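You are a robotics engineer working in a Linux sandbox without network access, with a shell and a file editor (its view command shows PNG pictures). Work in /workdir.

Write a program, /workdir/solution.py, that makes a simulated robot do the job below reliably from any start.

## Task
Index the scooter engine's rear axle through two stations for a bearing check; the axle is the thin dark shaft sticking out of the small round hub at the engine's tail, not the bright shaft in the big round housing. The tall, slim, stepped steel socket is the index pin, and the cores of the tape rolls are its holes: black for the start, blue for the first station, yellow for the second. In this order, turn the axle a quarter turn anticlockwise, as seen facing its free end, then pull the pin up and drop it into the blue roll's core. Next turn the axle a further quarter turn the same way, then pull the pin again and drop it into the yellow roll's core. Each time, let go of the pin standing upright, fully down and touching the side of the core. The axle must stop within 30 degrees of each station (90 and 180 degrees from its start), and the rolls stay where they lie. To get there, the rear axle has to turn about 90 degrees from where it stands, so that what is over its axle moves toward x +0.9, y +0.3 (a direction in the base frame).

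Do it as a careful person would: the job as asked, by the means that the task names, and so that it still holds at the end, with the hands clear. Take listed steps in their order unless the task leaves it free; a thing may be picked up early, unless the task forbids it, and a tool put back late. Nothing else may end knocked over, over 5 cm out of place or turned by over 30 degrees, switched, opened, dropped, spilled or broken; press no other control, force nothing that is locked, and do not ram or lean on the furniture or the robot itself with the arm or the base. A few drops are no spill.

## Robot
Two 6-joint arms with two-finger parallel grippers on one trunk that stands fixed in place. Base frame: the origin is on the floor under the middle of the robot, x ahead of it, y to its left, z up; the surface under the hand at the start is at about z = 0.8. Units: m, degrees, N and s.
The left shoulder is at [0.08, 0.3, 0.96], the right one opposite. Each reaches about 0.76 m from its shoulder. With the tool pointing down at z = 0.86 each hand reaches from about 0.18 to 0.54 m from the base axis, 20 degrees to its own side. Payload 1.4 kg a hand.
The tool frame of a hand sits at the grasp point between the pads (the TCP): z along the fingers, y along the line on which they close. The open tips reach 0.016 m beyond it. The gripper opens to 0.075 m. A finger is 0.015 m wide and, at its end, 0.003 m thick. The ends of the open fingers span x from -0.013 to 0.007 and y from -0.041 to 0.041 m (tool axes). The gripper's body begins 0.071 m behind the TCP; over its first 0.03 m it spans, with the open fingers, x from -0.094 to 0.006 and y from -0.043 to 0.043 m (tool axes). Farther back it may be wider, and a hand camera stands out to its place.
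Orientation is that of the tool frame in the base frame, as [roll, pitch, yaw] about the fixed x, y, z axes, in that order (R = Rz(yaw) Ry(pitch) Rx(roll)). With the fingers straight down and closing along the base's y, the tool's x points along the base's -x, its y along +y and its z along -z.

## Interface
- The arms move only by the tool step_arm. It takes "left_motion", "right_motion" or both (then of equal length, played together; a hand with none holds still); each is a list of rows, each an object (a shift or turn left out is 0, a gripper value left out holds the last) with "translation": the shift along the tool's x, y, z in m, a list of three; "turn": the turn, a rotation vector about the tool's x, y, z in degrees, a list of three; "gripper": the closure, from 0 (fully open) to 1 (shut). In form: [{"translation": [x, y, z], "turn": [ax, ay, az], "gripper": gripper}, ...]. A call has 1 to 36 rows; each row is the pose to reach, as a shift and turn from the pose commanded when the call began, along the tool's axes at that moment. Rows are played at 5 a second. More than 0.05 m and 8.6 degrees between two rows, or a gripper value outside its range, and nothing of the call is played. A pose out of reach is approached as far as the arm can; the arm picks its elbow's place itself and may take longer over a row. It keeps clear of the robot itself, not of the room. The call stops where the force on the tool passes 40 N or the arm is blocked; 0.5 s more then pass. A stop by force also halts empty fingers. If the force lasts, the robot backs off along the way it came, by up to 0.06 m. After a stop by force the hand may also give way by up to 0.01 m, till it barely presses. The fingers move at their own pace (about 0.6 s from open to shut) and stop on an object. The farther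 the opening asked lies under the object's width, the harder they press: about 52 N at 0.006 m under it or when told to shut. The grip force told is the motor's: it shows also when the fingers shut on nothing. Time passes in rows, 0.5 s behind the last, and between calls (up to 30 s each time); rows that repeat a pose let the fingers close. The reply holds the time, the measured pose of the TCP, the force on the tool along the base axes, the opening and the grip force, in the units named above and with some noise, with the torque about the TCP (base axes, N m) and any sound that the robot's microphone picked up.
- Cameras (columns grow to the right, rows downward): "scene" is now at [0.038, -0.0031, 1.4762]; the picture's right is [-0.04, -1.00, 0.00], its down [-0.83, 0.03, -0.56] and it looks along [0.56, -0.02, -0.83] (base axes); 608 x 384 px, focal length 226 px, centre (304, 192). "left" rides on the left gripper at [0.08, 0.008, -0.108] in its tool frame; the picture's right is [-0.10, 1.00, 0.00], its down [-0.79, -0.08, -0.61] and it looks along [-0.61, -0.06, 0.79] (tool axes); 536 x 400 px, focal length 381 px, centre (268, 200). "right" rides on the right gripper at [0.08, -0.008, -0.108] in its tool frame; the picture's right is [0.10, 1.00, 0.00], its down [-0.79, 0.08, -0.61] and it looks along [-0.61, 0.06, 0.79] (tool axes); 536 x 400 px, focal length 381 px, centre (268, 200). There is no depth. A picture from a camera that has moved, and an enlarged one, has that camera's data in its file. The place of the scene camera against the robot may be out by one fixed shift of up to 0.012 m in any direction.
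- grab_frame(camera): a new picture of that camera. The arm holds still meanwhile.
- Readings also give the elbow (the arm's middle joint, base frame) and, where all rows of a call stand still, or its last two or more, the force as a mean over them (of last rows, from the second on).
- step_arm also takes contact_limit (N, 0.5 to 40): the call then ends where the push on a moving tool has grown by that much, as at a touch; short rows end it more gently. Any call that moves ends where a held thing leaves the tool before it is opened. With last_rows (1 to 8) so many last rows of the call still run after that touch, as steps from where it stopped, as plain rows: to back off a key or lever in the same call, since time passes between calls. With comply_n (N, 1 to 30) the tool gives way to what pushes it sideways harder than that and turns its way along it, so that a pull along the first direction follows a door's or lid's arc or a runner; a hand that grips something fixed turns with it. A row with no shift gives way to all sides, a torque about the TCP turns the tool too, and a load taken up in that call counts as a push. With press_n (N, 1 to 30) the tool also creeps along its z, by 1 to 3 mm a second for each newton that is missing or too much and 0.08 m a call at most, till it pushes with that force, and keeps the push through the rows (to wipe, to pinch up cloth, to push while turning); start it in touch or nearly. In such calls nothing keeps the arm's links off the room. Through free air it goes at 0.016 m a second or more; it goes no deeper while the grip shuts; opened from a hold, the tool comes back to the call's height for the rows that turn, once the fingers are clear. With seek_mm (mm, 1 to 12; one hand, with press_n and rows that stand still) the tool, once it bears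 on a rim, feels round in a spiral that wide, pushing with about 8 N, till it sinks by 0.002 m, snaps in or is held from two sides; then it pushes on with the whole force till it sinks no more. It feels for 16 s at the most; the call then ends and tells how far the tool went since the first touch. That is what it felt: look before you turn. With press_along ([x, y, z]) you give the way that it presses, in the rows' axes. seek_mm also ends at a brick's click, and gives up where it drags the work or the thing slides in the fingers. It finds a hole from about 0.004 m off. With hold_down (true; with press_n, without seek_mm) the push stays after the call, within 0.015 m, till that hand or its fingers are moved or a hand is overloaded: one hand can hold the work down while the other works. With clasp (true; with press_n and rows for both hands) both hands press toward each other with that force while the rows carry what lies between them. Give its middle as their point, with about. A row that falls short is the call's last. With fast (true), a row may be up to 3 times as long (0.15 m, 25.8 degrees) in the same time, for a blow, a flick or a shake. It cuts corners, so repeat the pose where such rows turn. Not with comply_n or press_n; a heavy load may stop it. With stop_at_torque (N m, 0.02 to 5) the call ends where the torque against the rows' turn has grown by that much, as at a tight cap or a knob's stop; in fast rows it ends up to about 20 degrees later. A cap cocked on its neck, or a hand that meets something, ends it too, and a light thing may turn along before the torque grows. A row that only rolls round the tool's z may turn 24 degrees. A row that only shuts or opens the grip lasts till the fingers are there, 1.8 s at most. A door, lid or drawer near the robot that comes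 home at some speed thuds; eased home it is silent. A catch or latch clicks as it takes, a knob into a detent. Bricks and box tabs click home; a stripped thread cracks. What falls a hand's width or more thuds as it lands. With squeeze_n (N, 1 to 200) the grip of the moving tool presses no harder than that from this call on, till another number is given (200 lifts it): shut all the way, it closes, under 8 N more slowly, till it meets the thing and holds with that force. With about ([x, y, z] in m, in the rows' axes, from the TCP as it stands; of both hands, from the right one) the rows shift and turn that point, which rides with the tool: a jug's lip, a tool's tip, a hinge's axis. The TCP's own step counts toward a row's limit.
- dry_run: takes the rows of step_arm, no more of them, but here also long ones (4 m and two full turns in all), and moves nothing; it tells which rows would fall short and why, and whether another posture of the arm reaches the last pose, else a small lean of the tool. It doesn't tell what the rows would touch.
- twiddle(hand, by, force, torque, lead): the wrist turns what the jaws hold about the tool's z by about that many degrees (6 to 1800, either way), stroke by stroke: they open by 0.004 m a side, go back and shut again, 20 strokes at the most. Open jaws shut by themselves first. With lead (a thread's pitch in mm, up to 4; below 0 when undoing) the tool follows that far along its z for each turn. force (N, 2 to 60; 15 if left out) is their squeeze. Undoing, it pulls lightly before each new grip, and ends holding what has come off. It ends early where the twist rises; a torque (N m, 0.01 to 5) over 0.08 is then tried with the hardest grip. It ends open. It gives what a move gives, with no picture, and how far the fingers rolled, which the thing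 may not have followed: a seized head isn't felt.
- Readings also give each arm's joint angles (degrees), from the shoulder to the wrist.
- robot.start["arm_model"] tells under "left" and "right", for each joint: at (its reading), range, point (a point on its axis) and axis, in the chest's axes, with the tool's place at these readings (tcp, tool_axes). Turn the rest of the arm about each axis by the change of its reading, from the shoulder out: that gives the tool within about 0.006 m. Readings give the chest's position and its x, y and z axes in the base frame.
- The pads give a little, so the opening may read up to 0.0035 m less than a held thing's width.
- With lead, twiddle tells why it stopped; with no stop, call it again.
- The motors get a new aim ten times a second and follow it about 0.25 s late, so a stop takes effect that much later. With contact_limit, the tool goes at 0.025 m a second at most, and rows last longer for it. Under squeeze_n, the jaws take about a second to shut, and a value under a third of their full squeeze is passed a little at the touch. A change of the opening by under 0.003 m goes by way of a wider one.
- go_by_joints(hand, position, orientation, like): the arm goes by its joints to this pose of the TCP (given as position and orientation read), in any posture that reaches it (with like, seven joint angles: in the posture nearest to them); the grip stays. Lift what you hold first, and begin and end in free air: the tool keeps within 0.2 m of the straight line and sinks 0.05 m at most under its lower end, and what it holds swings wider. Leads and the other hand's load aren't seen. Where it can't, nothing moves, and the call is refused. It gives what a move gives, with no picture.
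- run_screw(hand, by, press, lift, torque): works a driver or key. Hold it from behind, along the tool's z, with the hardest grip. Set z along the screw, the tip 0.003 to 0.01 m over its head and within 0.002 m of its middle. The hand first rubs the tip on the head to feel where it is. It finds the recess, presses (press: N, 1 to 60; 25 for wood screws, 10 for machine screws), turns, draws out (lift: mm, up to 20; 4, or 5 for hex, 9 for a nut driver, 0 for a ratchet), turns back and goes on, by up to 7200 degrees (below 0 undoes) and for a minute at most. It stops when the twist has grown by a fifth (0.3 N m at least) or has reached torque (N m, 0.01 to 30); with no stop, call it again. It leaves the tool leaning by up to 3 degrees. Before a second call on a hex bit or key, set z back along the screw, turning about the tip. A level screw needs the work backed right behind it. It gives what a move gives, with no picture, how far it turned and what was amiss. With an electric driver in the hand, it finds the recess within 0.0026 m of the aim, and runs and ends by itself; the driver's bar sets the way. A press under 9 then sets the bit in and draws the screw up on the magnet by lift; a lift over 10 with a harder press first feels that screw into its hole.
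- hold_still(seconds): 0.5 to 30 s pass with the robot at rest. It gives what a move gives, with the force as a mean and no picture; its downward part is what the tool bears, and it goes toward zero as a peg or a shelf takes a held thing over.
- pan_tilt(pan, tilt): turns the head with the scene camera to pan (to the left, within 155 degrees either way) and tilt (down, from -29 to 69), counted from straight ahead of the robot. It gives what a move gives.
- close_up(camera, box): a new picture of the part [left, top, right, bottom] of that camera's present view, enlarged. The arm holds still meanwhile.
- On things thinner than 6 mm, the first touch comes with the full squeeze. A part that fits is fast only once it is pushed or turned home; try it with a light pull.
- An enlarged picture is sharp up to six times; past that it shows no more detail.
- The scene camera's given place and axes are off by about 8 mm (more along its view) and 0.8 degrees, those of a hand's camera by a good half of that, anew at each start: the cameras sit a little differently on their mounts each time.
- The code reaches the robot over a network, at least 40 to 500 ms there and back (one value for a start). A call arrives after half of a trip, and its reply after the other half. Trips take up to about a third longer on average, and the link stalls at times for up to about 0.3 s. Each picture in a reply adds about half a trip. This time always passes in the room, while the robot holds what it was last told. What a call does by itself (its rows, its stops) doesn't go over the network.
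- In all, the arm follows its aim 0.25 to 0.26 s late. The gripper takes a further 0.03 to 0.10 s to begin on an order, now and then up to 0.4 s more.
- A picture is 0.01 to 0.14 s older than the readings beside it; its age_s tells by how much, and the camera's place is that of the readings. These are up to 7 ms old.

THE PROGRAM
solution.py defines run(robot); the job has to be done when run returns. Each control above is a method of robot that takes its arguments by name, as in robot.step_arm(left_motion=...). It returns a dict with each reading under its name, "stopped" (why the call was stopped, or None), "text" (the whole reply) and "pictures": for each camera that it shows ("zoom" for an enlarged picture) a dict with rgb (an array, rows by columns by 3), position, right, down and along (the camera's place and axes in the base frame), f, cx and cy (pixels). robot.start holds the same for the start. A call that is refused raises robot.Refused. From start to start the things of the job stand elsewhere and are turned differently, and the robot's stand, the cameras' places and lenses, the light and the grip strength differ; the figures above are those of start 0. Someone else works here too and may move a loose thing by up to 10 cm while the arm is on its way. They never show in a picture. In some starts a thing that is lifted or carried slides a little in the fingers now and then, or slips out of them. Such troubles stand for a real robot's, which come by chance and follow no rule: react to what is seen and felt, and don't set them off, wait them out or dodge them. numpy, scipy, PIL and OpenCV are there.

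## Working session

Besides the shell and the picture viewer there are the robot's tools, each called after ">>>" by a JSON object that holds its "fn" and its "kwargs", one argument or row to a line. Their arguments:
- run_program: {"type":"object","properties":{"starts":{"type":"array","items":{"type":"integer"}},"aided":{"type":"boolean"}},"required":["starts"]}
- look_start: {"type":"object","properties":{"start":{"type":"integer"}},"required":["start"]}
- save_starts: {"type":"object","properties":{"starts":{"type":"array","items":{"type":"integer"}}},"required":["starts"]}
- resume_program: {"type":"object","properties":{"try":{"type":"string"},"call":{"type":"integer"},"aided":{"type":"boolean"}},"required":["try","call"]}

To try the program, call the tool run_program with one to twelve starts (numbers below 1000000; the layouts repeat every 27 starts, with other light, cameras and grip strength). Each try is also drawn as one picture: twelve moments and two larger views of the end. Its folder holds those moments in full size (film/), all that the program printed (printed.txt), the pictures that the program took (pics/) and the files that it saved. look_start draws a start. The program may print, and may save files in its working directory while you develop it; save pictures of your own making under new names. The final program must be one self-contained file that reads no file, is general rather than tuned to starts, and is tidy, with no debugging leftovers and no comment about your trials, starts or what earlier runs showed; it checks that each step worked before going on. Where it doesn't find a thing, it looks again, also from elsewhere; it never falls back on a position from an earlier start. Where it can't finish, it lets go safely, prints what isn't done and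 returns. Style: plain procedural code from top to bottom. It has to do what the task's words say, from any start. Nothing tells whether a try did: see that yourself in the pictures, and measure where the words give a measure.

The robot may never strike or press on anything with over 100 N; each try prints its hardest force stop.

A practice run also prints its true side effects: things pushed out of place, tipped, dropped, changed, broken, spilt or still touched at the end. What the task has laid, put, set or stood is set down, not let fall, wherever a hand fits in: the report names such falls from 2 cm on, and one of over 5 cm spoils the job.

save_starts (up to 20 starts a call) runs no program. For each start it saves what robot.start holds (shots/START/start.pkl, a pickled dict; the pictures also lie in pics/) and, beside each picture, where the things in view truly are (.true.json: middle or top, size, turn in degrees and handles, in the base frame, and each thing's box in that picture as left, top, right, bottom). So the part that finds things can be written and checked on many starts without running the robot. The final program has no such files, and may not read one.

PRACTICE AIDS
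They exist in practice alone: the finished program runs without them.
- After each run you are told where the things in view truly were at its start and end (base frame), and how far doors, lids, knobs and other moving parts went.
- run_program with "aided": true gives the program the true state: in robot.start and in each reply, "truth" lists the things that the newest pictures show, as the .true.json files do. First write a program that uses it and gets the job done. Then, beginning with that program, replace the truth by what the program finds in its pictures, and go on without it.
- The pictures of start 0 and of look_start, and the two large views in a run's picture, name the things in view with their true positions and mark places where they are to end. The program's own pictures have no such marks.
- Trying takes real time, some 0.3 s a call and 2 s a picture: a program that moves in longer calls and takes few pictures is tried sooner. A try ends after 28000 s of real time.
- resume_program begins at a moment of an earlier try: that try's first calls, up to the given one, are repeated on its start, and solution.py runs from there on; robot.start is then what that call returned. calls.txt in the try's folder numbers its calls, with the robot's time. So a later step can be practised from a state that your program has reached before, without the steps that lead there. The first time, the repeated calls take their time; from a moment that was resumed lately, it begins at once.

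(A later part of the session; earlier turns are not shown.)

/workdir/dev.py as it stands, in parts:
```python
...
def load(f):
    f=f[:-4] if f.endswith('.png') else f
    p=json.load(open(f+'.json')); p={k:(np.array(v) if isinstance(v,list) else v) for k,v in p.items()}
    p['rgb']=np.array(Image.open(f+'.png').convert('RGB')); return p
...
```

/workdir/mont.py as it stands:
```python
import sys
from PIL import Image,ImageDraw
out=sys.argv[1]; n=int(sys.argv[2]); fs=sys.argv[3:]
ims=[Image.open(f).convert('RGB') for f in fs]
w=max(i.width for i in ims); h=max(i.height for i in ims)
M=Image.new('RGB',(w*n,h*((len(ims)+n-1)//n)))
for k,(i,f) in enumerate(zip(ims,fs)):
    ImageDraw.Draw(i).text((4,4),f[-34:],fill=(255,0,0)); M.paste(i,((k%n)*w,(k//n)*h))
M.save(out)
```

```bash
cd /workdir; grep -v -E "^    (roll|pin|held|standing|hub|spot) " runs/015_start13/log.txt | cut -c1-200 | awk '/move /{p=1} p' | head -120
```

```text
    move left 20 59.799 57.5
hover    t 86.4 None ANG 84.7 off [-3.1 -0.5 -2.8] [ 0.  -0.4 -0.2] F [1.0, 0.0, 3.1] gap 0.075 0.1 [0.4, 0.2, 0.84] 0 [[0.425, 0.047], [0.346, -0.043], [0.4, 0.2]]
        nudge [-3.75  6.87 -1.36 -5.1   0.01 -0.24] lead [-0.4   0.12  0.01 -0.41  0.01 -0.58] left [ 0.32  0.26 -0.6  -0.06  0.04  0.68] [ 2.6 -3.1  1.5]
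stands   t 88.6 FOOT [ 0.3  0.3 -0.2] lean [ 0.02 -0.39] rim 0.4
        nudge [ 0.85  7.9  -2.34 -6.16  0.76  0.87] lead [ 0.26  0.39 -0.6  -0.47  0.05  0.43] left [-0.1  -0.    0.12 -0.12  0.27 -0.21] [ 0.2  1.6 -0.4]
        nudge [-0.1  -0.    0.12 -0.12  0.27 -0.21] lead [-0.18  0.39  0.2  -0.59  0.33 -0.11] left [ 0.16 -0.13 -0.01  0.54  0.17  0.04] [-2.1 -0.   0.5]
        nudge [ 0.16 -0.13 -0.01  0.54  0.17  0.04] lead [ 0.33 -0.68  0.19  0.63  0.49 -0.07] left [-0.25  0.02 -0.43 -0.1  -0.57 -0.06] [ 2.8 -0.9  2. ]
stands   t 92.7 FOOT [-0.1 -0.  -0. ] lean [0.09 0.11] rim 0.0
        nudge [ 0.65 -0.11 -0.49  0.15 -0.15  0.05] lead [ 0.08 -0.69 -0.91  0.53 -0.42 -0.13] left [-0.09  0.16  0.13 -0.24  0.03  0.02] [ 0.2  0.6 -1.4]
        nudge [-0.09  0.16  0.13 -0.24  0.03  0.02] lead [-0.35  0.4  -0.1  -0.38 -0.39 -0.11] left [0.14 0.1  0.08 0.36 0.14 0.05] [-2.2  0.1 -1.3]
        nudge [0.14 0.1  0.08 0.36 0.14 0.05] lead [ 0.13  0.51 -0.02  0.66  0.07 -0.06] left [-0.09  0.04 -0.09 -0.2   0.03  0.02] [1.5 0.2 0.3]
stands   t 96.5 FOOT [0.  0.1 0. ] lean [ 0.03 -0.06] rim 0.1
closed   t 99.8 None ANG 84.7 off [-1.3  0.1 -1.7] [ 0.1 -0.4 -0.1] F [-0.2, -0.8, 1.8] gap 0.0232 49.9 [0.4, 0.199, 0.84] 1 [[0.425, 0.047], [0.346, -0.043], [0.4, 0.2]]
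        nudge [ 0.39 -2.7  -4.86  7.54  0.48  0.17] lead [ 0.07 -0.56 -0.72  0.07  0.12  0.18] left [ 0.08 -0.08 -0.36  0.12  0.14  0.06] [ 1.5 -0.6  2.2]
held     t 101.6 FOOT [-0.1 -0.5 30. ] lean [ 1.28 -1.36] rim 1.1 hold [21.2  0.8 68. ] [-19.9  -1. ]
carried  t 104.8 None ANG 84.7 off [5.3 1.3 1.4] [-0.5  0.4 -0.4] F [-0.1, 1.5, -2.7] gap 0.0232 49.5 [0.416, 0.061, 0.879] 2 [[0.425, 0.047], [0.346, -0.043], [0.399, 0.2]]
        nudge [ 0.35  3.72 -3.93  0.54 -0.93 -0.15] lead [ 0.02  0.45 -1.32  0.43 -0.5  -0.43] left [ 0.14  0.16 -0.44  0.12  0.01  0.21] [ 0.6 -1.9  0.9]
        nudge [ 0.14  0.16 -0.44  0.12  0.01  0.21] lead [ 0.16  0.61 -1.6   0.55 -0.49  0.12] left [-0.1  -0.35  0.67 -0.57 -0.04 -0.2 ] [-0.   1.  -0.4]
held     t 107.3 FOOT [ 0.1  0.6 32.1] lean [-0.35 -0.21] rim 0.6 hold [21.6  1.3 67.2] [-19.3  -1. ]
        nudge [ 0.21  0.78  0.59 -1.02  0.29  0.06] lead [ 0.06  0.25 -0.25 -0.7  -0.2  -0.08] left [0.07 0.14 0.34 0.07 0.2  0.12] [-1.8  1.3 -2.8]
    goal [24.1  0. ] sunk 5.2
held     t 109.1 FOOT [ 2.8 -0.3 27.2] lean [-0.83 -0.27] rim 2.5 hold [21.6  1.1 67. ] [-19.2  -1.1]
        nudge [ 0.02  0.75  0.55 -0.47  0.2   0.03] lead [ 0.12  0.39  0.09 -0.62  0.    0.04] left [-0.08  0.01 -0.4   0.12  0.08 -0.07] [ 1.8 -0.2  1.8]
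    goal [19.2  0.2] sunk 9.8
held     t 110.5 FOOT [-2.3 -0.8 17.3] lean [ 0.5  -0.27] rim 2.3 hold [22.1  1.5 66.8] [-19.5  -1. ]
        nudge [-0.38  0.37  1.36 -2.23  0.08 -0.34] lead [-0.3   0.41 -0.32 -0.51  0.08 -0.38] left [-0.01  0.01  0.34 -0.14  0.17  0.2 ] [-0.7  1.  -1.7]
    goal [9.3 2.7] sunk 6.4
held     t 112.2 FOOT [ 1.4  0.4 11.1] lean [-0.3  -0.21] rim 1.3 hold [21.8  1.5 66.7] [-19.4  -0.9]
        nudge [-0.38  0.46  0.87 -1.03  0.08 -0.49] lead [-0.31  0.42  0.02 -0.65  0.25 -0.18] left [-0.03 -0.14  0.08 -0.14  0.   -0.16] [0.5 0.1 0.7]
    goal [4.  4.1] sunk 7.7
held     t 113.7 FOOT [-0.5  3.1  3.8] lean [ 0.05 -0.5 ] rim 2.9 hold [21.7  1.  66.3] [-19.3  -1. ]
        nudge [-0.45  0.09 -0.07 -0.07 -0.34 -0.8 ] lead [-0.33  0.28 -0.58 -0.8  -0.09 -0.34] left [-0.05  0.02  0.07  0.37 -0.12  0.04] [-1.6  1.1 -0.8]
    goal [3.5 6.1] sunk -0.4
held     t 115.1 FOOT [1.7 5.2 4. ] lean [-0.66 -0.9 ] rim 5.2 hold [21.7  1.2 66.6] [-19.3  -1.1]
        nudge [-0.33  0.53 -0.5   0.65 -0.74 -0.8 ] lead [-0.38  0.3  -0.55  0.25 -0.21 -0.3 ] left [ 0.05  0.12 -0.37 -0.18 -0.1  -0.06] [ 1.8 -2.   1. ]
    goal [2.  5.7] sunk 3.0
held     t 116.6 FOOT [-2.7  4.8  1.1] lean [ 0.44 -0.43] rim 5.3 hold [21.8  1.3 66.4] [-19.2  -1. ]
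        nudge [-0.13  0.24  0.15 -0.82 -0.25 -0.75] lead [-0.33  0.42 -0.24 -0.61 -0.31 -0.36] left [-0.05  0.08  0.1  -0.1  -0.07 -0.3 ] [ 0.   0.5 -1. ]
    goal [-0.9  5.7] sunk 1.0
held     t 118.1 FOOT [0.7 5.3 0.1] lean [-0.33 -0.51] rim 5.1 hold [21.7  1.3 66.7] [-19.1  -1. ]
        nudge [-0.11  0.38 -0.2   0.16 -0.3  -0.74] lead [-0.38  0.5  -0.82 -0.03 -0.39 -0.66] left [ 0.05  0.06  0.25 -0.19  0.15  0.26] [-0.7  0.3 -1.6]
    goal [-1.9  5.7] sunk 0.4
down     t 119.5 None ANG 84.7 off [ 2.4 -2.4 -2.2] [-0.1  0.2 -0.1] F [-6.6, 3.2, -0.6] gap 0.0232 50.1 [0.431, 0.054, 0.84] 0 [[0.428, 0.05], [0.346, -0.043], [0.399, 0.2]]
held     t 119.5 FOOT [ 0.7  5.3 -0.2] lean [-0.11 -0.31] rim 5.2 hold [21.6  1.4 66.5] [-19.1  -1. ]
open     t 125.0 None ANG 84.7 off [-0.  -1.1 -0.2] [-0.1 -0.1  0.1] F [-0.2, -0.8, 0.4] gap 0.075 0.0 [0.431, 0.054, 0.84] 0 [[0.428, 0.05], [0.346, -0.043], [0.399, 0.2]]
stands   t 125.0 FOOT [ 1.7  5.4 -0.5] lean [-0.17 -0.16] rim 5.6
    plan left 80 20 [ 710.9 -161.2  909. ] [-0.3241  0.946   0.    ]
    plan left 85 20 [ 713.8 -141.4  913. ] [-0.3449  0.938  -0.0333] 15.275
        nudge [  2.01  10.01 -15.41   4.9    3.22   4.77] lead [-0.24  1.16 -1.31  0.33 -0.19 -0.02] left [ 0.38 -0.46  0.52  0.36  0.41  0.08] [-2.3 -2.9 -0.1]
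    plan left 85 20 [ 712.2 -143.7  913.1] [-0.3422  0.939  -0.0355] 15.544
        nudge [ 1.91  3.5  -8.19  5.02  1.77  0.08] lead [ 0.15  0.7  -0.79  0.69  0.22  0.06] left [-0.05  0.24 -0.24  0.07 -0.1   0.09] [ 0.4  0.2 -1.4]
        nudge [  2.     9.16 -19.48  10.49   2.37  -0.11] lead [ 0.09  0.94 -1.03  0.76  0.12 -0.19] left [ 0.15  0.42 -0.87  0.57  0.53 -0.08] [ 0.4 -0.8 -0.6]
    line [-0.5 -0.3 -0.2] [0.3 0.2 0.1] [ 33.  87.  36. -37.  73. -93.]
closed   t 149.2 None ANG 84.5 off [ 0.3 -0.8 -1.2] [-0.2  0.1  0.3] F [3.0, -1.7, -0.3] gap 0.0158 50.3 [0.431, 0.054, 0.84] 0 [[0.428, 0.05], [0.346, -0.043]]
turned   t 153.1 None ANG 114.7 off [ 0.4 -0.2  0. ] [-0.3 -0.3  1.3] F [1.6, -1.0, -0.2] gap 0.0158 50.2 [0.431, 0.054, 0.84] 0 [[0.428, 0.05], [0.346, -0.043]]
open     t 155.7 None ANG 114.7 off [ 0.  -0.2 -0. ] [-0.   0.   0.1] F [0.4, 0.6, 0.2] gap 0.0746 0.1 [0.431, 0.054, 0.84] 0 [[0.428, 0.05], [0.346, -0.043]]
    stroke 29.556 -0.831 0.395 0.367 117.57
        nudge [ 0.09  1.3  -1.38 -0.21  0.02 -0.12] lead [ 0.09  1.3  -1.38 -0.21  0.02 -0.12] left [-0.   -0.26  0.58 -0.09 -0.13 -0.06] [-0.6 -0.1 -1. ]
    line [-1.3 -0.7  0.5] [0.2 0.2 0. ] [ 33.  87.  36. -37.  73. -93.]
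closed   t 163.7 None ANG 114.2 off [-0.1 -1.4 -0.9] [ 0.  -0.1  0.7] F [0.9, -0.3, -0.2] gap 0.0157 49.9 [0.431, 0.054, 0.84] 0 [[0.428, 0.05], [0.346, -0.043]]
turned   t 167.6 None ANG 143.9 off [ 0.5 -0.2  0. ] [-0.5  0.3  1.7] F [-5.2, 3.3, 0.0] gap 0.0157 50.1 [0.431, 0.054, 0.84] 0 [[0.428, 0.05], [0.346, -0.043]]
open     t 170.4 None ANG 143.8 off [ 0.9 -2.3 -0.4] [0.2 0.  0.2] F [-3.7, 1.6, 0.2] gap 0.0746 0.1 [0.431, 0.054, 0.84] 0 [[0.428, 0.05], [0.346, -0.043]]
    stroke 29.463 1.086 0.239 0.267 145.947
        nudge [ 0.12  1.41 -1.42 -0.08  0.12 -0.35] lead [ 0.13  1.41 -1.42 -0.08  0.15 -0.35] left [ 0.04 -0.06 -0.26 -0.08  0.06  0.15] [ 0.1 -0.5  3.3]
        nudge [ 0.04 -0.06 -0.26 -0.08  0.06  0.15] lead [ 0.17  0.41 -1.6  -0.16  0.21  0.15] left [0.02 0.11 0.04 0.28 0.09 0.1 ] [-0. -0. -3.]
        nudge [0.02 0.11 0.04 0.28 0.09 0.1 ] lead [ 0.19  1.37 -1.56  0.8   0.29  0.25] left [-0.04  0.02 -0.04  0.45  0.01 -0.09] [ 0.5  0.4 -1.7]
        nudge [-0.04  0.02 -0.04  0.45  0.01 -0.09] lead [ 0.15  1.38 -1.6   1.25  0.3  -0.18] left [-0.   -0.23  0.46 -0.42  0.13  0.19] [-0.1  0.6  0.9]
    line [-1.1  0.7  1.1] [0.4 0.2 1.2] [ 33.  87.  36. -37.  72. -93.]
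closed   t 181.1 None ANG 142.3 off [ 0.4  0.4 -0.4] [-0.2  0.1  0.8] F [0.9, 0.1, -0.6] gap 0.0158 49.7 [0.431, 0.054, 0.84] 0 [[0.428, 0.05], [0.346, -0.043]]
turned   t 183.9 None ANG 157.1 off [ 0.9  0.7 -0.7] [-0.6  0.2  1.9] F [5.5, -4.0, 0.3] gap 0.0158 50.4 [0.431, 0.054, 0.84] 0 [[0.428, 0.05], [0.346, -0.043]]
open     t 186.6 None ANG 156.9 off [ 0.1 -2.  -0.1] [0.2 0.1 0.2] F [1.3, -1.2, -0.4] gap 0.075 0.0 [0.431, 0.054, 0.84] 0 [[0.428, 0.05], [0.346, -0.043]]
    stroke 15.05 1.719 0.277 0.321 159.278
        nudge [ 0.2   1.01 -1.2  -0.13  0.22 -0.24] lead [ 0.21  1.01 -1.2  -0.13  0.26 -0.24] left [ 0.01  0.49 -0.57 -0.03  0.05 -0.19] [ 0.2 -0.2 -1.4]
    line [-1.  -1.6  0.5] [-0.1 -0.3 -0.3] [ 33.  86.  38. -36.  73. -93.]
closed   t 194.2 None ANG 157.0 off [ 0.5 -1.8 -0.8] [ 0.1 -0.1 -0. ] F [3.8, -2.0, 0.2] gap 0.0157 49.9 [0.431, 0.054, 0.84] 0 [[0.428, 0.05], [0.346, -0.043]]
turned   t 197.2 None ANG 176.1 off [-0.7  0.2  0. ] [-0.9  0.2  1.7] F [7.0, -4.9, 1.3] gap 0.0157 50.0 [0.431, 0.054, 0.84] 0 [[0.428, 0.05], [0.346, -0.043]]
open     t 200.1 None ANG 176.0 off [ 0.6 -2.3 -0.4] [0.2 0.1 0.1] F [0.1, -1.3, -0.2] gap 0.0747 0.1 [0.431, 0.054, 0.84] 0 [[0.428, 0.05], [0.346, -0.043]]
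    stroke 18.805 -0.223 0.296 0.265 178.307
    move left 20 57.378 55.017
hover    t 215.9 None ANG 176.0 off [-0.2 -1.7 -5. ] [ 0.1 -0.4 -0. ] F [-3.2, 1.9, 0.7] gap 0.0747 0.1 [0.431, 0.054, 0.84] 0 [[0.428, 0.05], [0.346, -0.043], [0.399, 0.2]]
        nudge [-2.62  5.89 -2.53 -2.95  0.02 -0.2 ] lead [-0.55  0.87 -0.17 -0.3   0.02 -0.54] left [ 0.17 -0.22 -0.44 -0.24 -0.11  0.26] [ 2.  -3.4  3.9]
stands   t 218.0 FOOT [ 1.   4.9 -0.1] lean [0.01 0.32] rim 5.1
        nudge [ 0.01  6.97 -4.37 -3.81  0.82  0.41] lead [-0.38  0.65 -0.61 -0.54 -0.09  0.05] left [ 0.09 -0.11  0.63 -0.33  0.44 -0.08] [-1.2  1.5 -2. ]
        nudge [ 0.09 -0.11  0.63 -0.33  0.44 -0.08] lead [ 0.04 -0.39  0.69 -0.87  0.36 -0.37] left [-0.17  0.   -0.9   0.78 -0.04 -0.04] [2.  0.1 3.9]
        nudge [-0.17  0.   -0.9   0.78 -0.04 -0.04] lead [-0.46 -0.39 -0.89  0.59  0.32 -0.41] left [ 0.09 -0.05  0.2  -0.26 -0.02  0.29] [-0.5 -0.9 -0.4]
stands   t 222.0 FOOT [ 1.6  5.3 -0.3] lean [-0.19 -0.33] rim 5.4
        nudge [ 0.14  0.12 -0.12 -0.01 -0.32  0.25] lead [-0.03  0.44 -0.69  0.33 -0.    0.22] left [-0.04 -0.01  0.31 -0.22 -0.12 -0.3 ] [-0.5  0.6 -1.3]
        nudge [-0.04 -0.01  0.31 -0.22 -0.12 -0.3 ] lead [-0.07  0.44  0.3  -0.56 -0.13 -0.41] left [-0.12 -0.04  0.29  0.14  0.02  0.09] [-1.2  2.  -1.2]
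        nudge [-0.12 -0.04  0.29  0.14  0.02  0.09] lead [-0.5   0.39  0.59  0.26 -0.1   0.02] left [ 0.17 -0.07 -0.47 -0.38  0.02  0.08] [ 2.8 -3.4  3.1]
stands   t 225.5 FOOT [ 1.5  5.3 -0.3] lean [-0.15 -0.24] rim 5.5
        nudge [ 0.25 -0.15 -0.29 -0.44  0.15  0.1 ] lead [ 0.01 -0.54 -0.56 -0.79  0.24  0.1 ] left [ 0.02 -0.06  0.21  0.38  0.   -0.02] [-2.2  1.4 -0.8]
        nudge [ 0.02 -0.06  0.21  0.38  0.   -0.02] lead [ 0.03 -0.6   0.33  0.26  0.24  0.08] left [ 0.02 -0.06  0.15  0.03 -0.06  0.08] [-0.9  0.2 -0.3]
stands   t 228.3 FOOT [ 1.3  5.3 -0.3] lean [-0.14 -0.25] rim 5.4
        nudge [ 0.25 -0.1   0.08  0.14 -0.13  0.07] lead [ 0.04 -0.67  0.48  0.29 -0.16  0.18] left [ 0.15 -0.13 -0.   -0.16 -0.1  -0.12] [-0.  -1.6  1.1]
        nudge [ 0.15 -0.13 -0.   -0.16 -0.1  -0.12] lead [ 0.19 -0.79  0.48 -0.55 -0.25 -0.29] left [-0.1   0.03 -0.19  0.17 -0.08 -0.08] [0.6 0.4 0.6]
stands   t 230.8 FOOT [ 0.8  5.2 -0.1] lean [-0.07 -0.13] rim 5.2
closed   t 234.0 None ANG 176.0 off [3.2 1.2 4.2] [-0.4  0.9 -0.3] F [3.0, -1.5, 0.1] gap 0.023 49.4 [0.431, 0.054, 0.84] 0 [[0.428, 0.05], [0.346, -0.043], [0.399, 0.2]]
        nudge [ 0.9  -1.84 -5.04  6.96  0.39  0.08] lead [ 0.05 -0.72 -0.57  0.44 -0.04  0.12] left [ 0.27 -0.36 -0.44 -0.12  0.35 -0.03] [ 1.9 -2.6  5. ]
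        nudge [ 0.27 -0.36 -0.44 -0.12  0.35 -0.03] lead [ 0.32 -1.09 -1.01 -0.36  0.3   0.09] left [-0.16  0.02  0.17  0.09 -0.03  0.03] [-0.3  1.7 -1.1]
held     t 236.5 FOOT [ 3.5 -2.4 34.8] lean [0.52 0.17] rim 4.4 hold [24.7  0.2 65.8] [-20.4   0.1]
carried  t 239.9 None ANG 176.0 off [6.7 0.1 7.2] [ 0.3  1.4 -0.1] F [3.4, -3.3, -1.1] gap 0.023 50.0 [0.339, -0.032, 0.876] 1 [[0.426, 0.052], [0.346, -0.043], [0.399, 0.2]]
        nudge [ 0.17 -0.04  1.88 -4.61 -0.1  -0.08] lead [ 0.18 -0.78 -0.67  0.08  0.05 -0.35] left [-0.17  0.04  0.41 -0.6  -0.05  0.07] [ 1.1  0.4 -1.9]
        nudge [-0.17  0.04  0.41 -0.6  -0.05  0.07] lead [-0.33 -0.74 -0.26 -0.52  0.    0.06] left [ 0.1  -0.01  0.07 -0.01 -0.   -0.04] [-0.8 -0.3 -0.3]
held     t 242.5 FOOT [ 1.1 -0.7 31.1] lean [-2.12 -0.45] rim 1.0 hold [24.1 -0.4 65.9] [-19.1   0.5]
        nudge [-0.12  2.64 -2.63  2.11 -0.03  0.04] lead [-0.23  0.15 -0.87  0.14 -0.    0.02] left [-0.07 -0.05  0.3  -0.33 -0.03 -0.02] [ 0.3  0.4 -0.9]
    goal [23.1  0. ] sunk 7.1
held     t 244.3 FOOT [ 0.2 -0.6 24.7] lean [-0.96 -0.43] rim 0.8 hold [24.2  0.1 65.7] [-19.    0.4]
        nudge [-0.2   1.52 -0.69  0.12 -0.02 -0.09] lead [-0.3   0.1  -0.57 -0.19 -0.03 -0.34] left [-0.03  0.46 -0.76  0.36 -0.05  0.07] [ 1.2 -1.4  0.1]
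    goal [16.7  0.9] sunk 8.1
held     t 245.9 FOOT [-1.7  1.  16.6] lean [-0.12 -0.24] rim 2.0 hold [23.9  0.  66. ] [-18.9   0.5]
        nudge [-0.15  1.    0.28 -1.16  0.11 -0.34] lead [-0.33  0.56 -0.65 -0.51  0.25 -0.27] left [-0.07 -0.21  0.33 -0.2  -0.03 -0.17] [0.  0.9 0.1]
    goal [8.6 2.9] sunk 8.1
held     t 247.6 FOOT [0.6 2.4 8.7] lean [-0.05 -0.77] rim 2.2 hold [23.8  0.2 65.7] [-18.9   0.5]
        nudge [-0.41  0.22  0.75 -0.94 -0.54 -0.58] lead [-0.39  0.34 -0.31 -0.71 -0.12 -0.43] left [0.04 0.05 0.25 0.16 0.03 0.12] [-1.6  1.4 -1.7]
    goal [4.  4.1] sunk 3.1
held     t 249.1 FOOT [2.7 4.4 5. ] lean [-0.62  0.03] rim 5.1 hold [24.1 -0.1 65.5] [-18.9   0.5]
        nudge [ 0.08  0.27 -0.05  0.39  0.3  -0.63] lead [-0.01  0.39 -0.07  0.13  0.26 -0.32] left [-0.14  0.06 -0.19 -0.22 -0.04  0.1 ] [ 1.9 -0.9  0.7]
    goal [3.  5.7] sunk 2.6
held     t 250.7 FOOT [-1.7  4.7  2.1] lean [ 0.6 -0.4] rim 4.8 hold [24.2 -0.1 65.9] [-19.    0.5]
        nudge [-0.12 -0.17  0.84 -1.27 -0.22 -0.76] lead [-0.5  -0.48 -0.22 -0.78 -0.12 -0.21] left [ 0.   -0.15  0.35  0.1   0.03 -0.18] [-1.2  1.7 -0.7]
```

```bash
cd /workdir && cat runs/015_start0/printed.txt; grep -v -E "^    (roll|pin|held|standing|hub|spot) |nudge" runs/015_start0/log.txt | cut -c1-190 | awk '/move /{p++} p>=1' | grep -v -E "^(turned|closed|open) .*gap 0.01[56]|line" ; grep "    roll" runs/015_start*/log.txt | awk '{print $1,$3,$(NF-3),$(NF-2),$(NF-1),$NF}' | awk 'NR%9==0'
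```

```text
    move left 20 55.845 63.598
    calib left None [-2.7  1.6 -4.2] 1.0
hover    t 89.7 None ANG 85.0 off [ 2.5  2.  -2.9] [-0.   0.2 -0.3] F [-1.0, -0.3, 0.1] gap 0.075 0.1 [0.45, 0.05, 0.84] 0 [[0.345, -0.037], [0.378, -0.164], [0.45, 0.05]]
stands   t 91.8 FOOT [ 0.2  0.2 -0. ] lean [ 0.02 -0.11] rim 0.3
stands   t 94.9 FOOT [ 0.7  0.3 -0.1] lean [-0.09 -0.19] rim 0.7
closed   t 98.5 None ANG 85.0 off [ 1.1  0.  -4. ] [-0.1 -0.1  0.2] F [-3.8, 3.5, -0.6] gap 0.0229 51.9 [0.45, 0.051, 0.84] 1 [[0.345, -0.037], [0.378, -0.164], [0.45, 0.05]]
held     t 101.4 FOOT [ 4.9  1.4 21.7] lean [-1.51 -1.05] rim 4.5 hold [27.6  1.  80.6] [-18.9  -0.5]
held     t 103.8 FOOT [-0.8 -1.3 36.2] lean [ 0.38 -0.27] rim 1.5 hold [27.6  0.7 81.4] [-19.1  -0.4]
carried  t 106.9 None ANG 85.0 off [5.2 1.  7.4] [ 0.2  1.6 -0.1] F [-0.3, 1.1, -2.2] gap 0.0204 52.1 [0.338, -0.024, 0.864] 2 [[0.345, -0.037], [0.378, -0.164], [0.45, 0.05]]
held     t 108.5 FOOT [-1.2  0.9 31.1] lean [-0.61 -0.78] rim 1.6 hold [27.1  1.  80.8] [-18.7  -0.5]
    goal [23.1  0. ] sunk 2.6
held     t 110.3 FOOT [ 4.8  0.9 29.2] lean [-1.88 -0.71] rim 4.2 hold [27.   1.1 80.7] [-18.6  -0.6]
    goal [29.  0.] sunk 0.8
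held     t 111.8 FOOT [-4.5 -0.2 28.6] lean [ 1.76 -0.44] rim 4.0 hold [27.2  1.  80.9] [-18.8  -0.5]
    goal [29.  0.] sunk 5.5
held     t 113.2 FOOT [-0.6 -1.  22.6] lean [ 0.44 -0.33] rim 1.2 hold [27.2  1.3 80.6] [-18.7  -0.6]
    goal [14.6  1.4] sunk 6.1
held     t 114.6 FOOT [ 1.2 -0.9 16.7] lean [-0.11 -0.23] rim 1.5 hold [27.4  1.  80.8] [-18.6  -0.5]
    goal [8.7 2.9] sunk 9.0
held     t 116.2 FOOT [0.7 2.5 7.9] lean [-0.78 -0.31] rim 2.5 hold [27.2  1.2 80.8] [-18.5  -0.6]
    goal [4.  4.1] sunk -0.7
held     t 117.5 FOOT [-0.3  4.1  8.8] lean [-0.36 -0.6 ] rim 4.0 hold [27.2  1.4 80.4] [-18.6  -0.6]
    goal [4.  4.1] sunk 4.6
held     t 119.0 FOOT [2.1 5.  4.3] lean [-0.14 -0.44] rim 5.3 hold [27.   1.  80.6] [-18.6  -0.5]
    goal [2.3 5.7] sunk 3.4
held     t 120.4 FOOT [-0.   5.2  1. ] lean [ 0.05 -0.33] rim 5.1 hold [27.2  1.1 80. ] [-18.5  -0.5]
    goal [-1.   5.7] sunk 1.3
held     t 121.9 FOOT [ 0.3  5.5 -0.2] lean [ 0.02 -0.74] rim 5.2 hold [27.   1.1 80.5] [-18.5  -0.6]
    goal [-2.2  5.7] sunk 0.1
down     t 123.3 None ANG 85.0 off [-0.8 -1.4 -3. ] [-0.   0.1 -0.2] F [2.1, -3.6, 3.1] gap 0.0204 51.6 [0.35, -0.033, 0.84] 0 [[0.346, -0.036], [0.378, -0.164], [0.45, 0.05]]
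held     t 123.3 FOOT [ 0.4  5.3 -0.2] lean [-0.24 -0.28] rim 5.2 hold [27.3  1.4 80.4] [-18.5  -0.5]
open     t 128.7 None ANG 85.0 off [-0.1 -0.3 -0.1] [ 0.  0. -0.] F [-0.4, 0.9, -0.7] gap 0.075 0.1 [0.351, -0.033, 0.84] 0 [[0.346, -0.036], [0.378, -0.164], [0.45, 0.05]]
stands   t 128.7 FOOT [ 0.1  5.4 -0.2] lean [-0.03 -0.22] rim 5.3
    plan right 90 40 [ 764.1 -276.6  909. ] [-0.3391  0.9408  0.    ]
    plan right 95 40 [ 766.1 -288.6  900.1] [-0.3121  0.9494 -0.0341] 35.797
    plan right 95 40 [ 769.7 -288.6  897.5] [-0.3163  0.9485 -0.0188] 33.466
open     t 161.5 None ANG 113.3 off [ 0.1  0.4 -1.1] [ 0.1 -0.2 -0.1] F [-1.2, -0.8, -0.4] gap 0.0745 0.0 [0.351, -0.033, 0.84] 0 [[0.346, -0.036], [0.378, -0.164], [0.45, 0.05]]
    stroke 33.439 4.832 0.285 0.263 111.732
open     t 183.1 None ANG 133.9 off [ 0.4  0.2 -1. ] [ 0.  -0.1  0. ] F [-2.9, 0.1, 0.8] gap 0.0748 0.1 [0.351, -0.033, 0.84] 0 [[0.346, -0.036], [0.378, -0.164], [0.45, 0.05]]
    stroke 22.137 0.678 0.295 0.256 133.19
open     t 202.8 None ANG 148.9 off [ 0.6  0.1 -0.9] [-0.1  0.1 -0.1] F [1.2, 0.2, -0.1] gap 0.0745 0.1 [0.351, -0.033, 0.84] 0 [[0.346, -0.036], [0.378, -0.164], [0.45, 0.05]]
    stroke 23.679 6.165 0.119 0.302 150.704
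open     t 219.2 None ANG 178.4 off [ 0.5 -0.4 -0.7] [ 0.  -0.1 -0.3] F [-0.1, 0.3, 0.4] gap 0.0745 0.2 [0.351, -0.033, 0.84] 0 [[0.346, -0.036], [0.378, -0.164], [0.45, 0.05]]
    stroke 30.943 1.521 0.271 0.289 180.126
    move right 20 69.455 58.01
hover    t 243.5 None ANG 178.4 off [-1.1  0.8 -4. ] [-0.1 -0.3  0.1] F [-2.0, -1.7, 0.0] gap 0.0745 0.0 [0.351, -0.033, 0.84] 0 [[0.346, -0.036], [0.378, -0.164], [0.45, 0.05]]
stands   t 245.6 FOOT [ 5.6 -0.1 -0.3] lean [ 0.04 -0.19] rim 5.6
stands   t 248.8 FOOT [ 5.3 -0.2  0. ] lean [ 0.06 -0.04] rim 5.3
stands   t 252.2 FOOT [ 5.3 -0.3  0.1] lean [0.04 0.06] rim 5.3
stands   t 256.0 FOOT [ 5.5 -0.5 -0.1] lean [0.03 0.17] rim 5.5
stands   t 259.8 FOOT [ 5.2 -0.3 -0. ] lean [0.04 0.02] rim 5.2
closed   t 266.1 None ANG 178.4 off [-3.4  0.7 -2.7] [ 0.  -0.7 -0.2] F [1.4, 2.4, 2.3] gap 0.0231 52.2 [0.351, -0.034, 0.84] 1 [[0.346, -0.036], [0.378, -0.164], [0.45, 0.05]]
held     t 268.8 FOOT [ 2.1  1.  34. ] lean [ 1.   -1.14] rim 2.5 hold [21.8  0.9 67.2] [-19.9  -0.6]
carried  t 272.0 None ANG 178.4 off [3.1 2.8 2.8] [-0.1  1.4 -0.2] F [3.8, 3.2, -0.5] gap 0.0231 52.7 [0.371, -0.165, 0.88] 3 [[0.346, -0.037], [0.378, -0.164], [0.45, 0.05]]
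held     t 274.6 FOOT [ 0.1 -1.8 30.8] lean [ 1.75 -1.01] rim 2.3 hold [22.2  0.8 67.5] [-20.9  -0.6]
    goal [22.8  0. ] sunk 8.2
held     t 276.3 FOOT [-0.5 -0.6 23.5] lean [0.7  0.22] rim 0.7 hold [22.8  1.  67.5] [-20.8  -0.6]
    goal [15.5  1.2] sunk 7.9
held     t 277.8 FOOT [-1.   0.9 16.7] lean [-1.41 -0.31] rim 1.6 hold [22.8  0.9 67. ] [-20.8  -0.6]
    goal [8.7 2.9] sunk 8.9
held     t 279.6 FOOT [-2.1  2.4  6.2] lean [0.56 0.13] rim 3.1 hold [22.6  1.3 67. ] [-20.6  -0.6]
    goal [4.  4.1] sunk 0.1
held     t 281.4 FOOT [2.2 4.  6.3] lean [-0.83 -0.51] rim 4.3 hold [23.   1.2 67. ] [-20.6  -0.6]
    goal [4.  4.1] sunk 2.7
held     t 282.9 FOOT [-1.5  2.8  3.3] lean [ 0.09 -0.67] rim 3.0 hold [23.2  1.1 67.2] [-20.5  -0.7]
    goal [3.5 6.1] sunk 0.8
held     t 284.5 FOOT [0.2 5.2 2.1] lean [-0.31 -0.44] rim 5.0 hold [22.4  1.5 67.1] [-20.4  -0.8]
    goal [0.1 5.7] sunk 2.4
held     t 286.3 FOOT [-0.5  5.4 -0.1] lean [ 0.11 -0.8 ] rim 5.2 hold [21.8  1.3 67.4] [-20.3  -0.9]
    goal [-2.1  5.7] sunk -0.1
down     t 287.9 None ANG 178.4 off [ 1.2 -1.2 -2.3] [-0.2  0.4 -0.3] F [0.2, -0.7, 0.8] gap 0.0231 52.0 [0.377, -0.156, 0.841] 3 [[0.346, -0.037], [0.379, -0.16], [0.45, 0.05]]
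held     t 287.9 FOOT [ 2.2  5.  -0.5] lean [-0.94 -0.1 ] rim 5.3 hold [22.2  1.1 67.6] [-20.3  -0.8]
open     t 293.3 None ANG 178.4 off [ 1.6 -0.4  0.3] [-0.   0.4 -0. ] F [0.5, -0.7, 0.8] gap 0.075 0.0 [0.377, -0.156, 0.84] 0 [[0.346, -0.037], [0.379, -0.16], [0.45, 0.05]]
stands   t 293.3 FOOT [0.5 4.4 0.1] lean [-0.01  0.53] rim 4.6
stands   t 293.3 FOOT [0.2 4.7 0.6] lean [ 0.12 -0.19] rim 4.7
stands   t 297.9 FOOT [0.8 4.5 0.1] lean [0.1  0.25] rim 4.6
stands   t 300.4 FOOT [0.7 4.5 0.2] lean [0.18 0.1 ] rim 4.6
closed   t 303.8 None ANG 178.4 off [ 2.4  0.6 -1.3] [ 0.1  0.3 -0.2] F [-2.4, -1.9, 0.9] gap 0.0229 51.7 [0.377, -0.155, 0.84] 0 [[0.346, -0.037], [0.379, -0.16], [0.45, 0.05]]
held     t 303.8 FOOT [ 2.   5.3 -1.4] lean [ 0.68 -0.33] rim 5.7 hold [26.1  0.5 68.5] [-19.9   0. ]
    goal [-3.4  5.7] sunk 0.0
down     t 305.4 None ANG 178.4 off [-1.2  0.9  0.4] [-0.3  0.4 -0.5] F [3.5, 2.7, 0.4] gap 0.0229 52.2 [0.377, -0.156, 0.84] 1 [[0.346, -0.037], [0.379, -0.16], [0.45, 0.05]]
held     t 305.4 FOOT [ 2.   5.1 -1.5] lean [-0.34  0.02] rim 5.4 hold [26.4  0.5 68.4] [-20.3   0. ]
open     t 311.1 None ANG 178.4 off [-0.   0.3  0. ] [-0.  -0.  -0.1] F [-1.3, -0.4, -0.1] gap 0.075 0.0 [0.378, -0.156, 0.84] 0 [[0.346, -0.037], [0.379, -0.16], [0.45, 0.05]]
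stands   t 311.1 FOOT [0.7 4.4 0.2] lean [0.1  0.21] rim 4.5
stands   t 311.1 FOOT [0.5 4.5 0.5] lean [ 0.22 -0.01] rim 4.5
closed   t 315.4 None ANG 178.4 off [-0.   0.3  0. ] [-0.  -0.  -0.1] F [0.1, -0.3, 0.3] gap 0.0229 52.0 [0.378, -0.156, 0.84] 0 [[0.346, -0.037], [0.379, -0.16], [0.45, 0.05]]
held     t 315.4 FOOT [ 2.2  5.1 -1.6] lean [ 0.42 -0.47] rim 5.5 hold [26.1  0.5 68.8] [-20.5  -0. ]
    goal [-3.6  5.7] sunk -0.1
down     t 317.2 None ANG 178.4 off [-3.3 -1.1 -0.9] [-0.2 -0.3  0.1] F [4.4, 2.5, 0.9] gap 0.0229 51.9 [0.377, -0.156, 0.84] 1 [[0.346, -0.037], [0.379, -0.16], [0.45, 0.05]]
held     t 317.2 FOOT [ 2.5  5.1 -1.4] lean [-0.88 -0.57] rim 5.4 hold [26.3  1.  69.2] [-20.5  -0.1]
open     t 322.0 None ANG 178.4 off [ 0.  -0.2 -0.2] [0.  0.  0.1] F [-0.6, -0.2, -0.5] gap 0.075 0.0 [0.378, -0.156, 0.84] 0 [[0.346, -0.037], [0.379, -0.16], [0.45, 0.05]]
stands   t 322.0 FOOT [0.7 4.3 0.2] lean [0.06 0.25] rim 4.4
stands   t 322.0 FOOT [0.7 4.4 0.4] lean [0.06 0.13] rim 4.5
closed   t 326.2 None ANG 178.4 off [-0.  -0.4 -0.2] [0.1 0.  0.1] F [0.6, 0.3, -0.1] gap 0.0231 52.0 [0.378, -0.156, 0.84] 0 [[0.346, -0.037], [0.379, -0.16], [0.45, 0.05]]
end      t 330.3 None ANG 178.4 off [-0.4 -0.6 -0.1] [-0.2 -0.   0.1] F [-0.4, 0.1, -1.5] gap 0.075 0.0 [0.289, -0.299, 1.018] 8 [[0.346, -0.037], [0.364, -0.165], [0.45, 0.05]]
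runs/015_start0/log.txt: blue tape [-0.71 -0.33 0.33]
runs/015_start0/log.txt: blue tape [-0.77 -0.34 0.35]
runs/015_start0/log.txt: yellow [ 0.18 0.21 -0.25]
runs/015_start0/log.txt: yellow [ 0.3 0.29 -0.31]
runs/015_start0/log.txt: yellow [ 0.28 0.25 -0.36]
runs/015_start13/log.txt: blue tape [-0.84 -0.42 0.21]
runs/015_start13/log.txt: blue tape [-0.85 -0.4 0.31]
runs/015_start13/log.txt: yellow [ 0.15 0.14 -0.44]
runs/015_start13/log.txt: yellow [ 0.27 0.23 -0.59]
```

```bash
cd /workdir && python3 - <<'E'
import glob,json
for r in ('015_start0','015_start13'):
    fs=sorted(glob.glob(f'runs/{r}/pics/*_zoom.json'))
    big=[f for f in fs if json.load(open(f))['f']>2000 and json.load(open(f))['position'][2]<1.2]
    print(r,[(f[-13:-5],round(json.load(open(f))['f'])) for f in big])
E
ls runs/015_start0/pics | grep png | tail -32 | tr '\n' ' '
```

```text
015_start0 [('127_zoom', 2277), ('284_zoom', 2271), ('301_zoom', 2271), ('311_zoom', 2277)]
015_start13 [('126_zoom', 2271), ('251_zoom', 2277)]
232_right.png 234_zoom.png 237_zoom.png 242_zoom.png 246_zoom.png 250_zoom.png 258_zoom.png 260_right.png 263_zoom.png 265_zoom.png 267_zoom.png 269_zoom.png 272_zoom.png 274_zoom.png 276_zoom.png 278_zoom.png 280_zoom.png 283_zoom.png 284_zoom.png 285_zoom.png 290_zoom.png 293_zoom.png 295_zoom.png 297_zoom.png 300_zoom.png 301_zoom.png 302_zoom.png 305_zoom.png 307_zoom.png 310_zoom.png 311_zoom.png 312_zoom.png 
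```

```bash
cd /workdir && A=runs/015_start0/pics; B=runs/015_start13/pics; python3 mont.py my/a.png 3 $A/127_zoom.png $A/284_zoom.png $A/301_zoom.png $A/311_zoom.png $B/126_zoom.png $B/251_zoom.png $A/280_zoom.png $A/283_zoom.png $A/297_zoom.png
```

```text
(no output)
```

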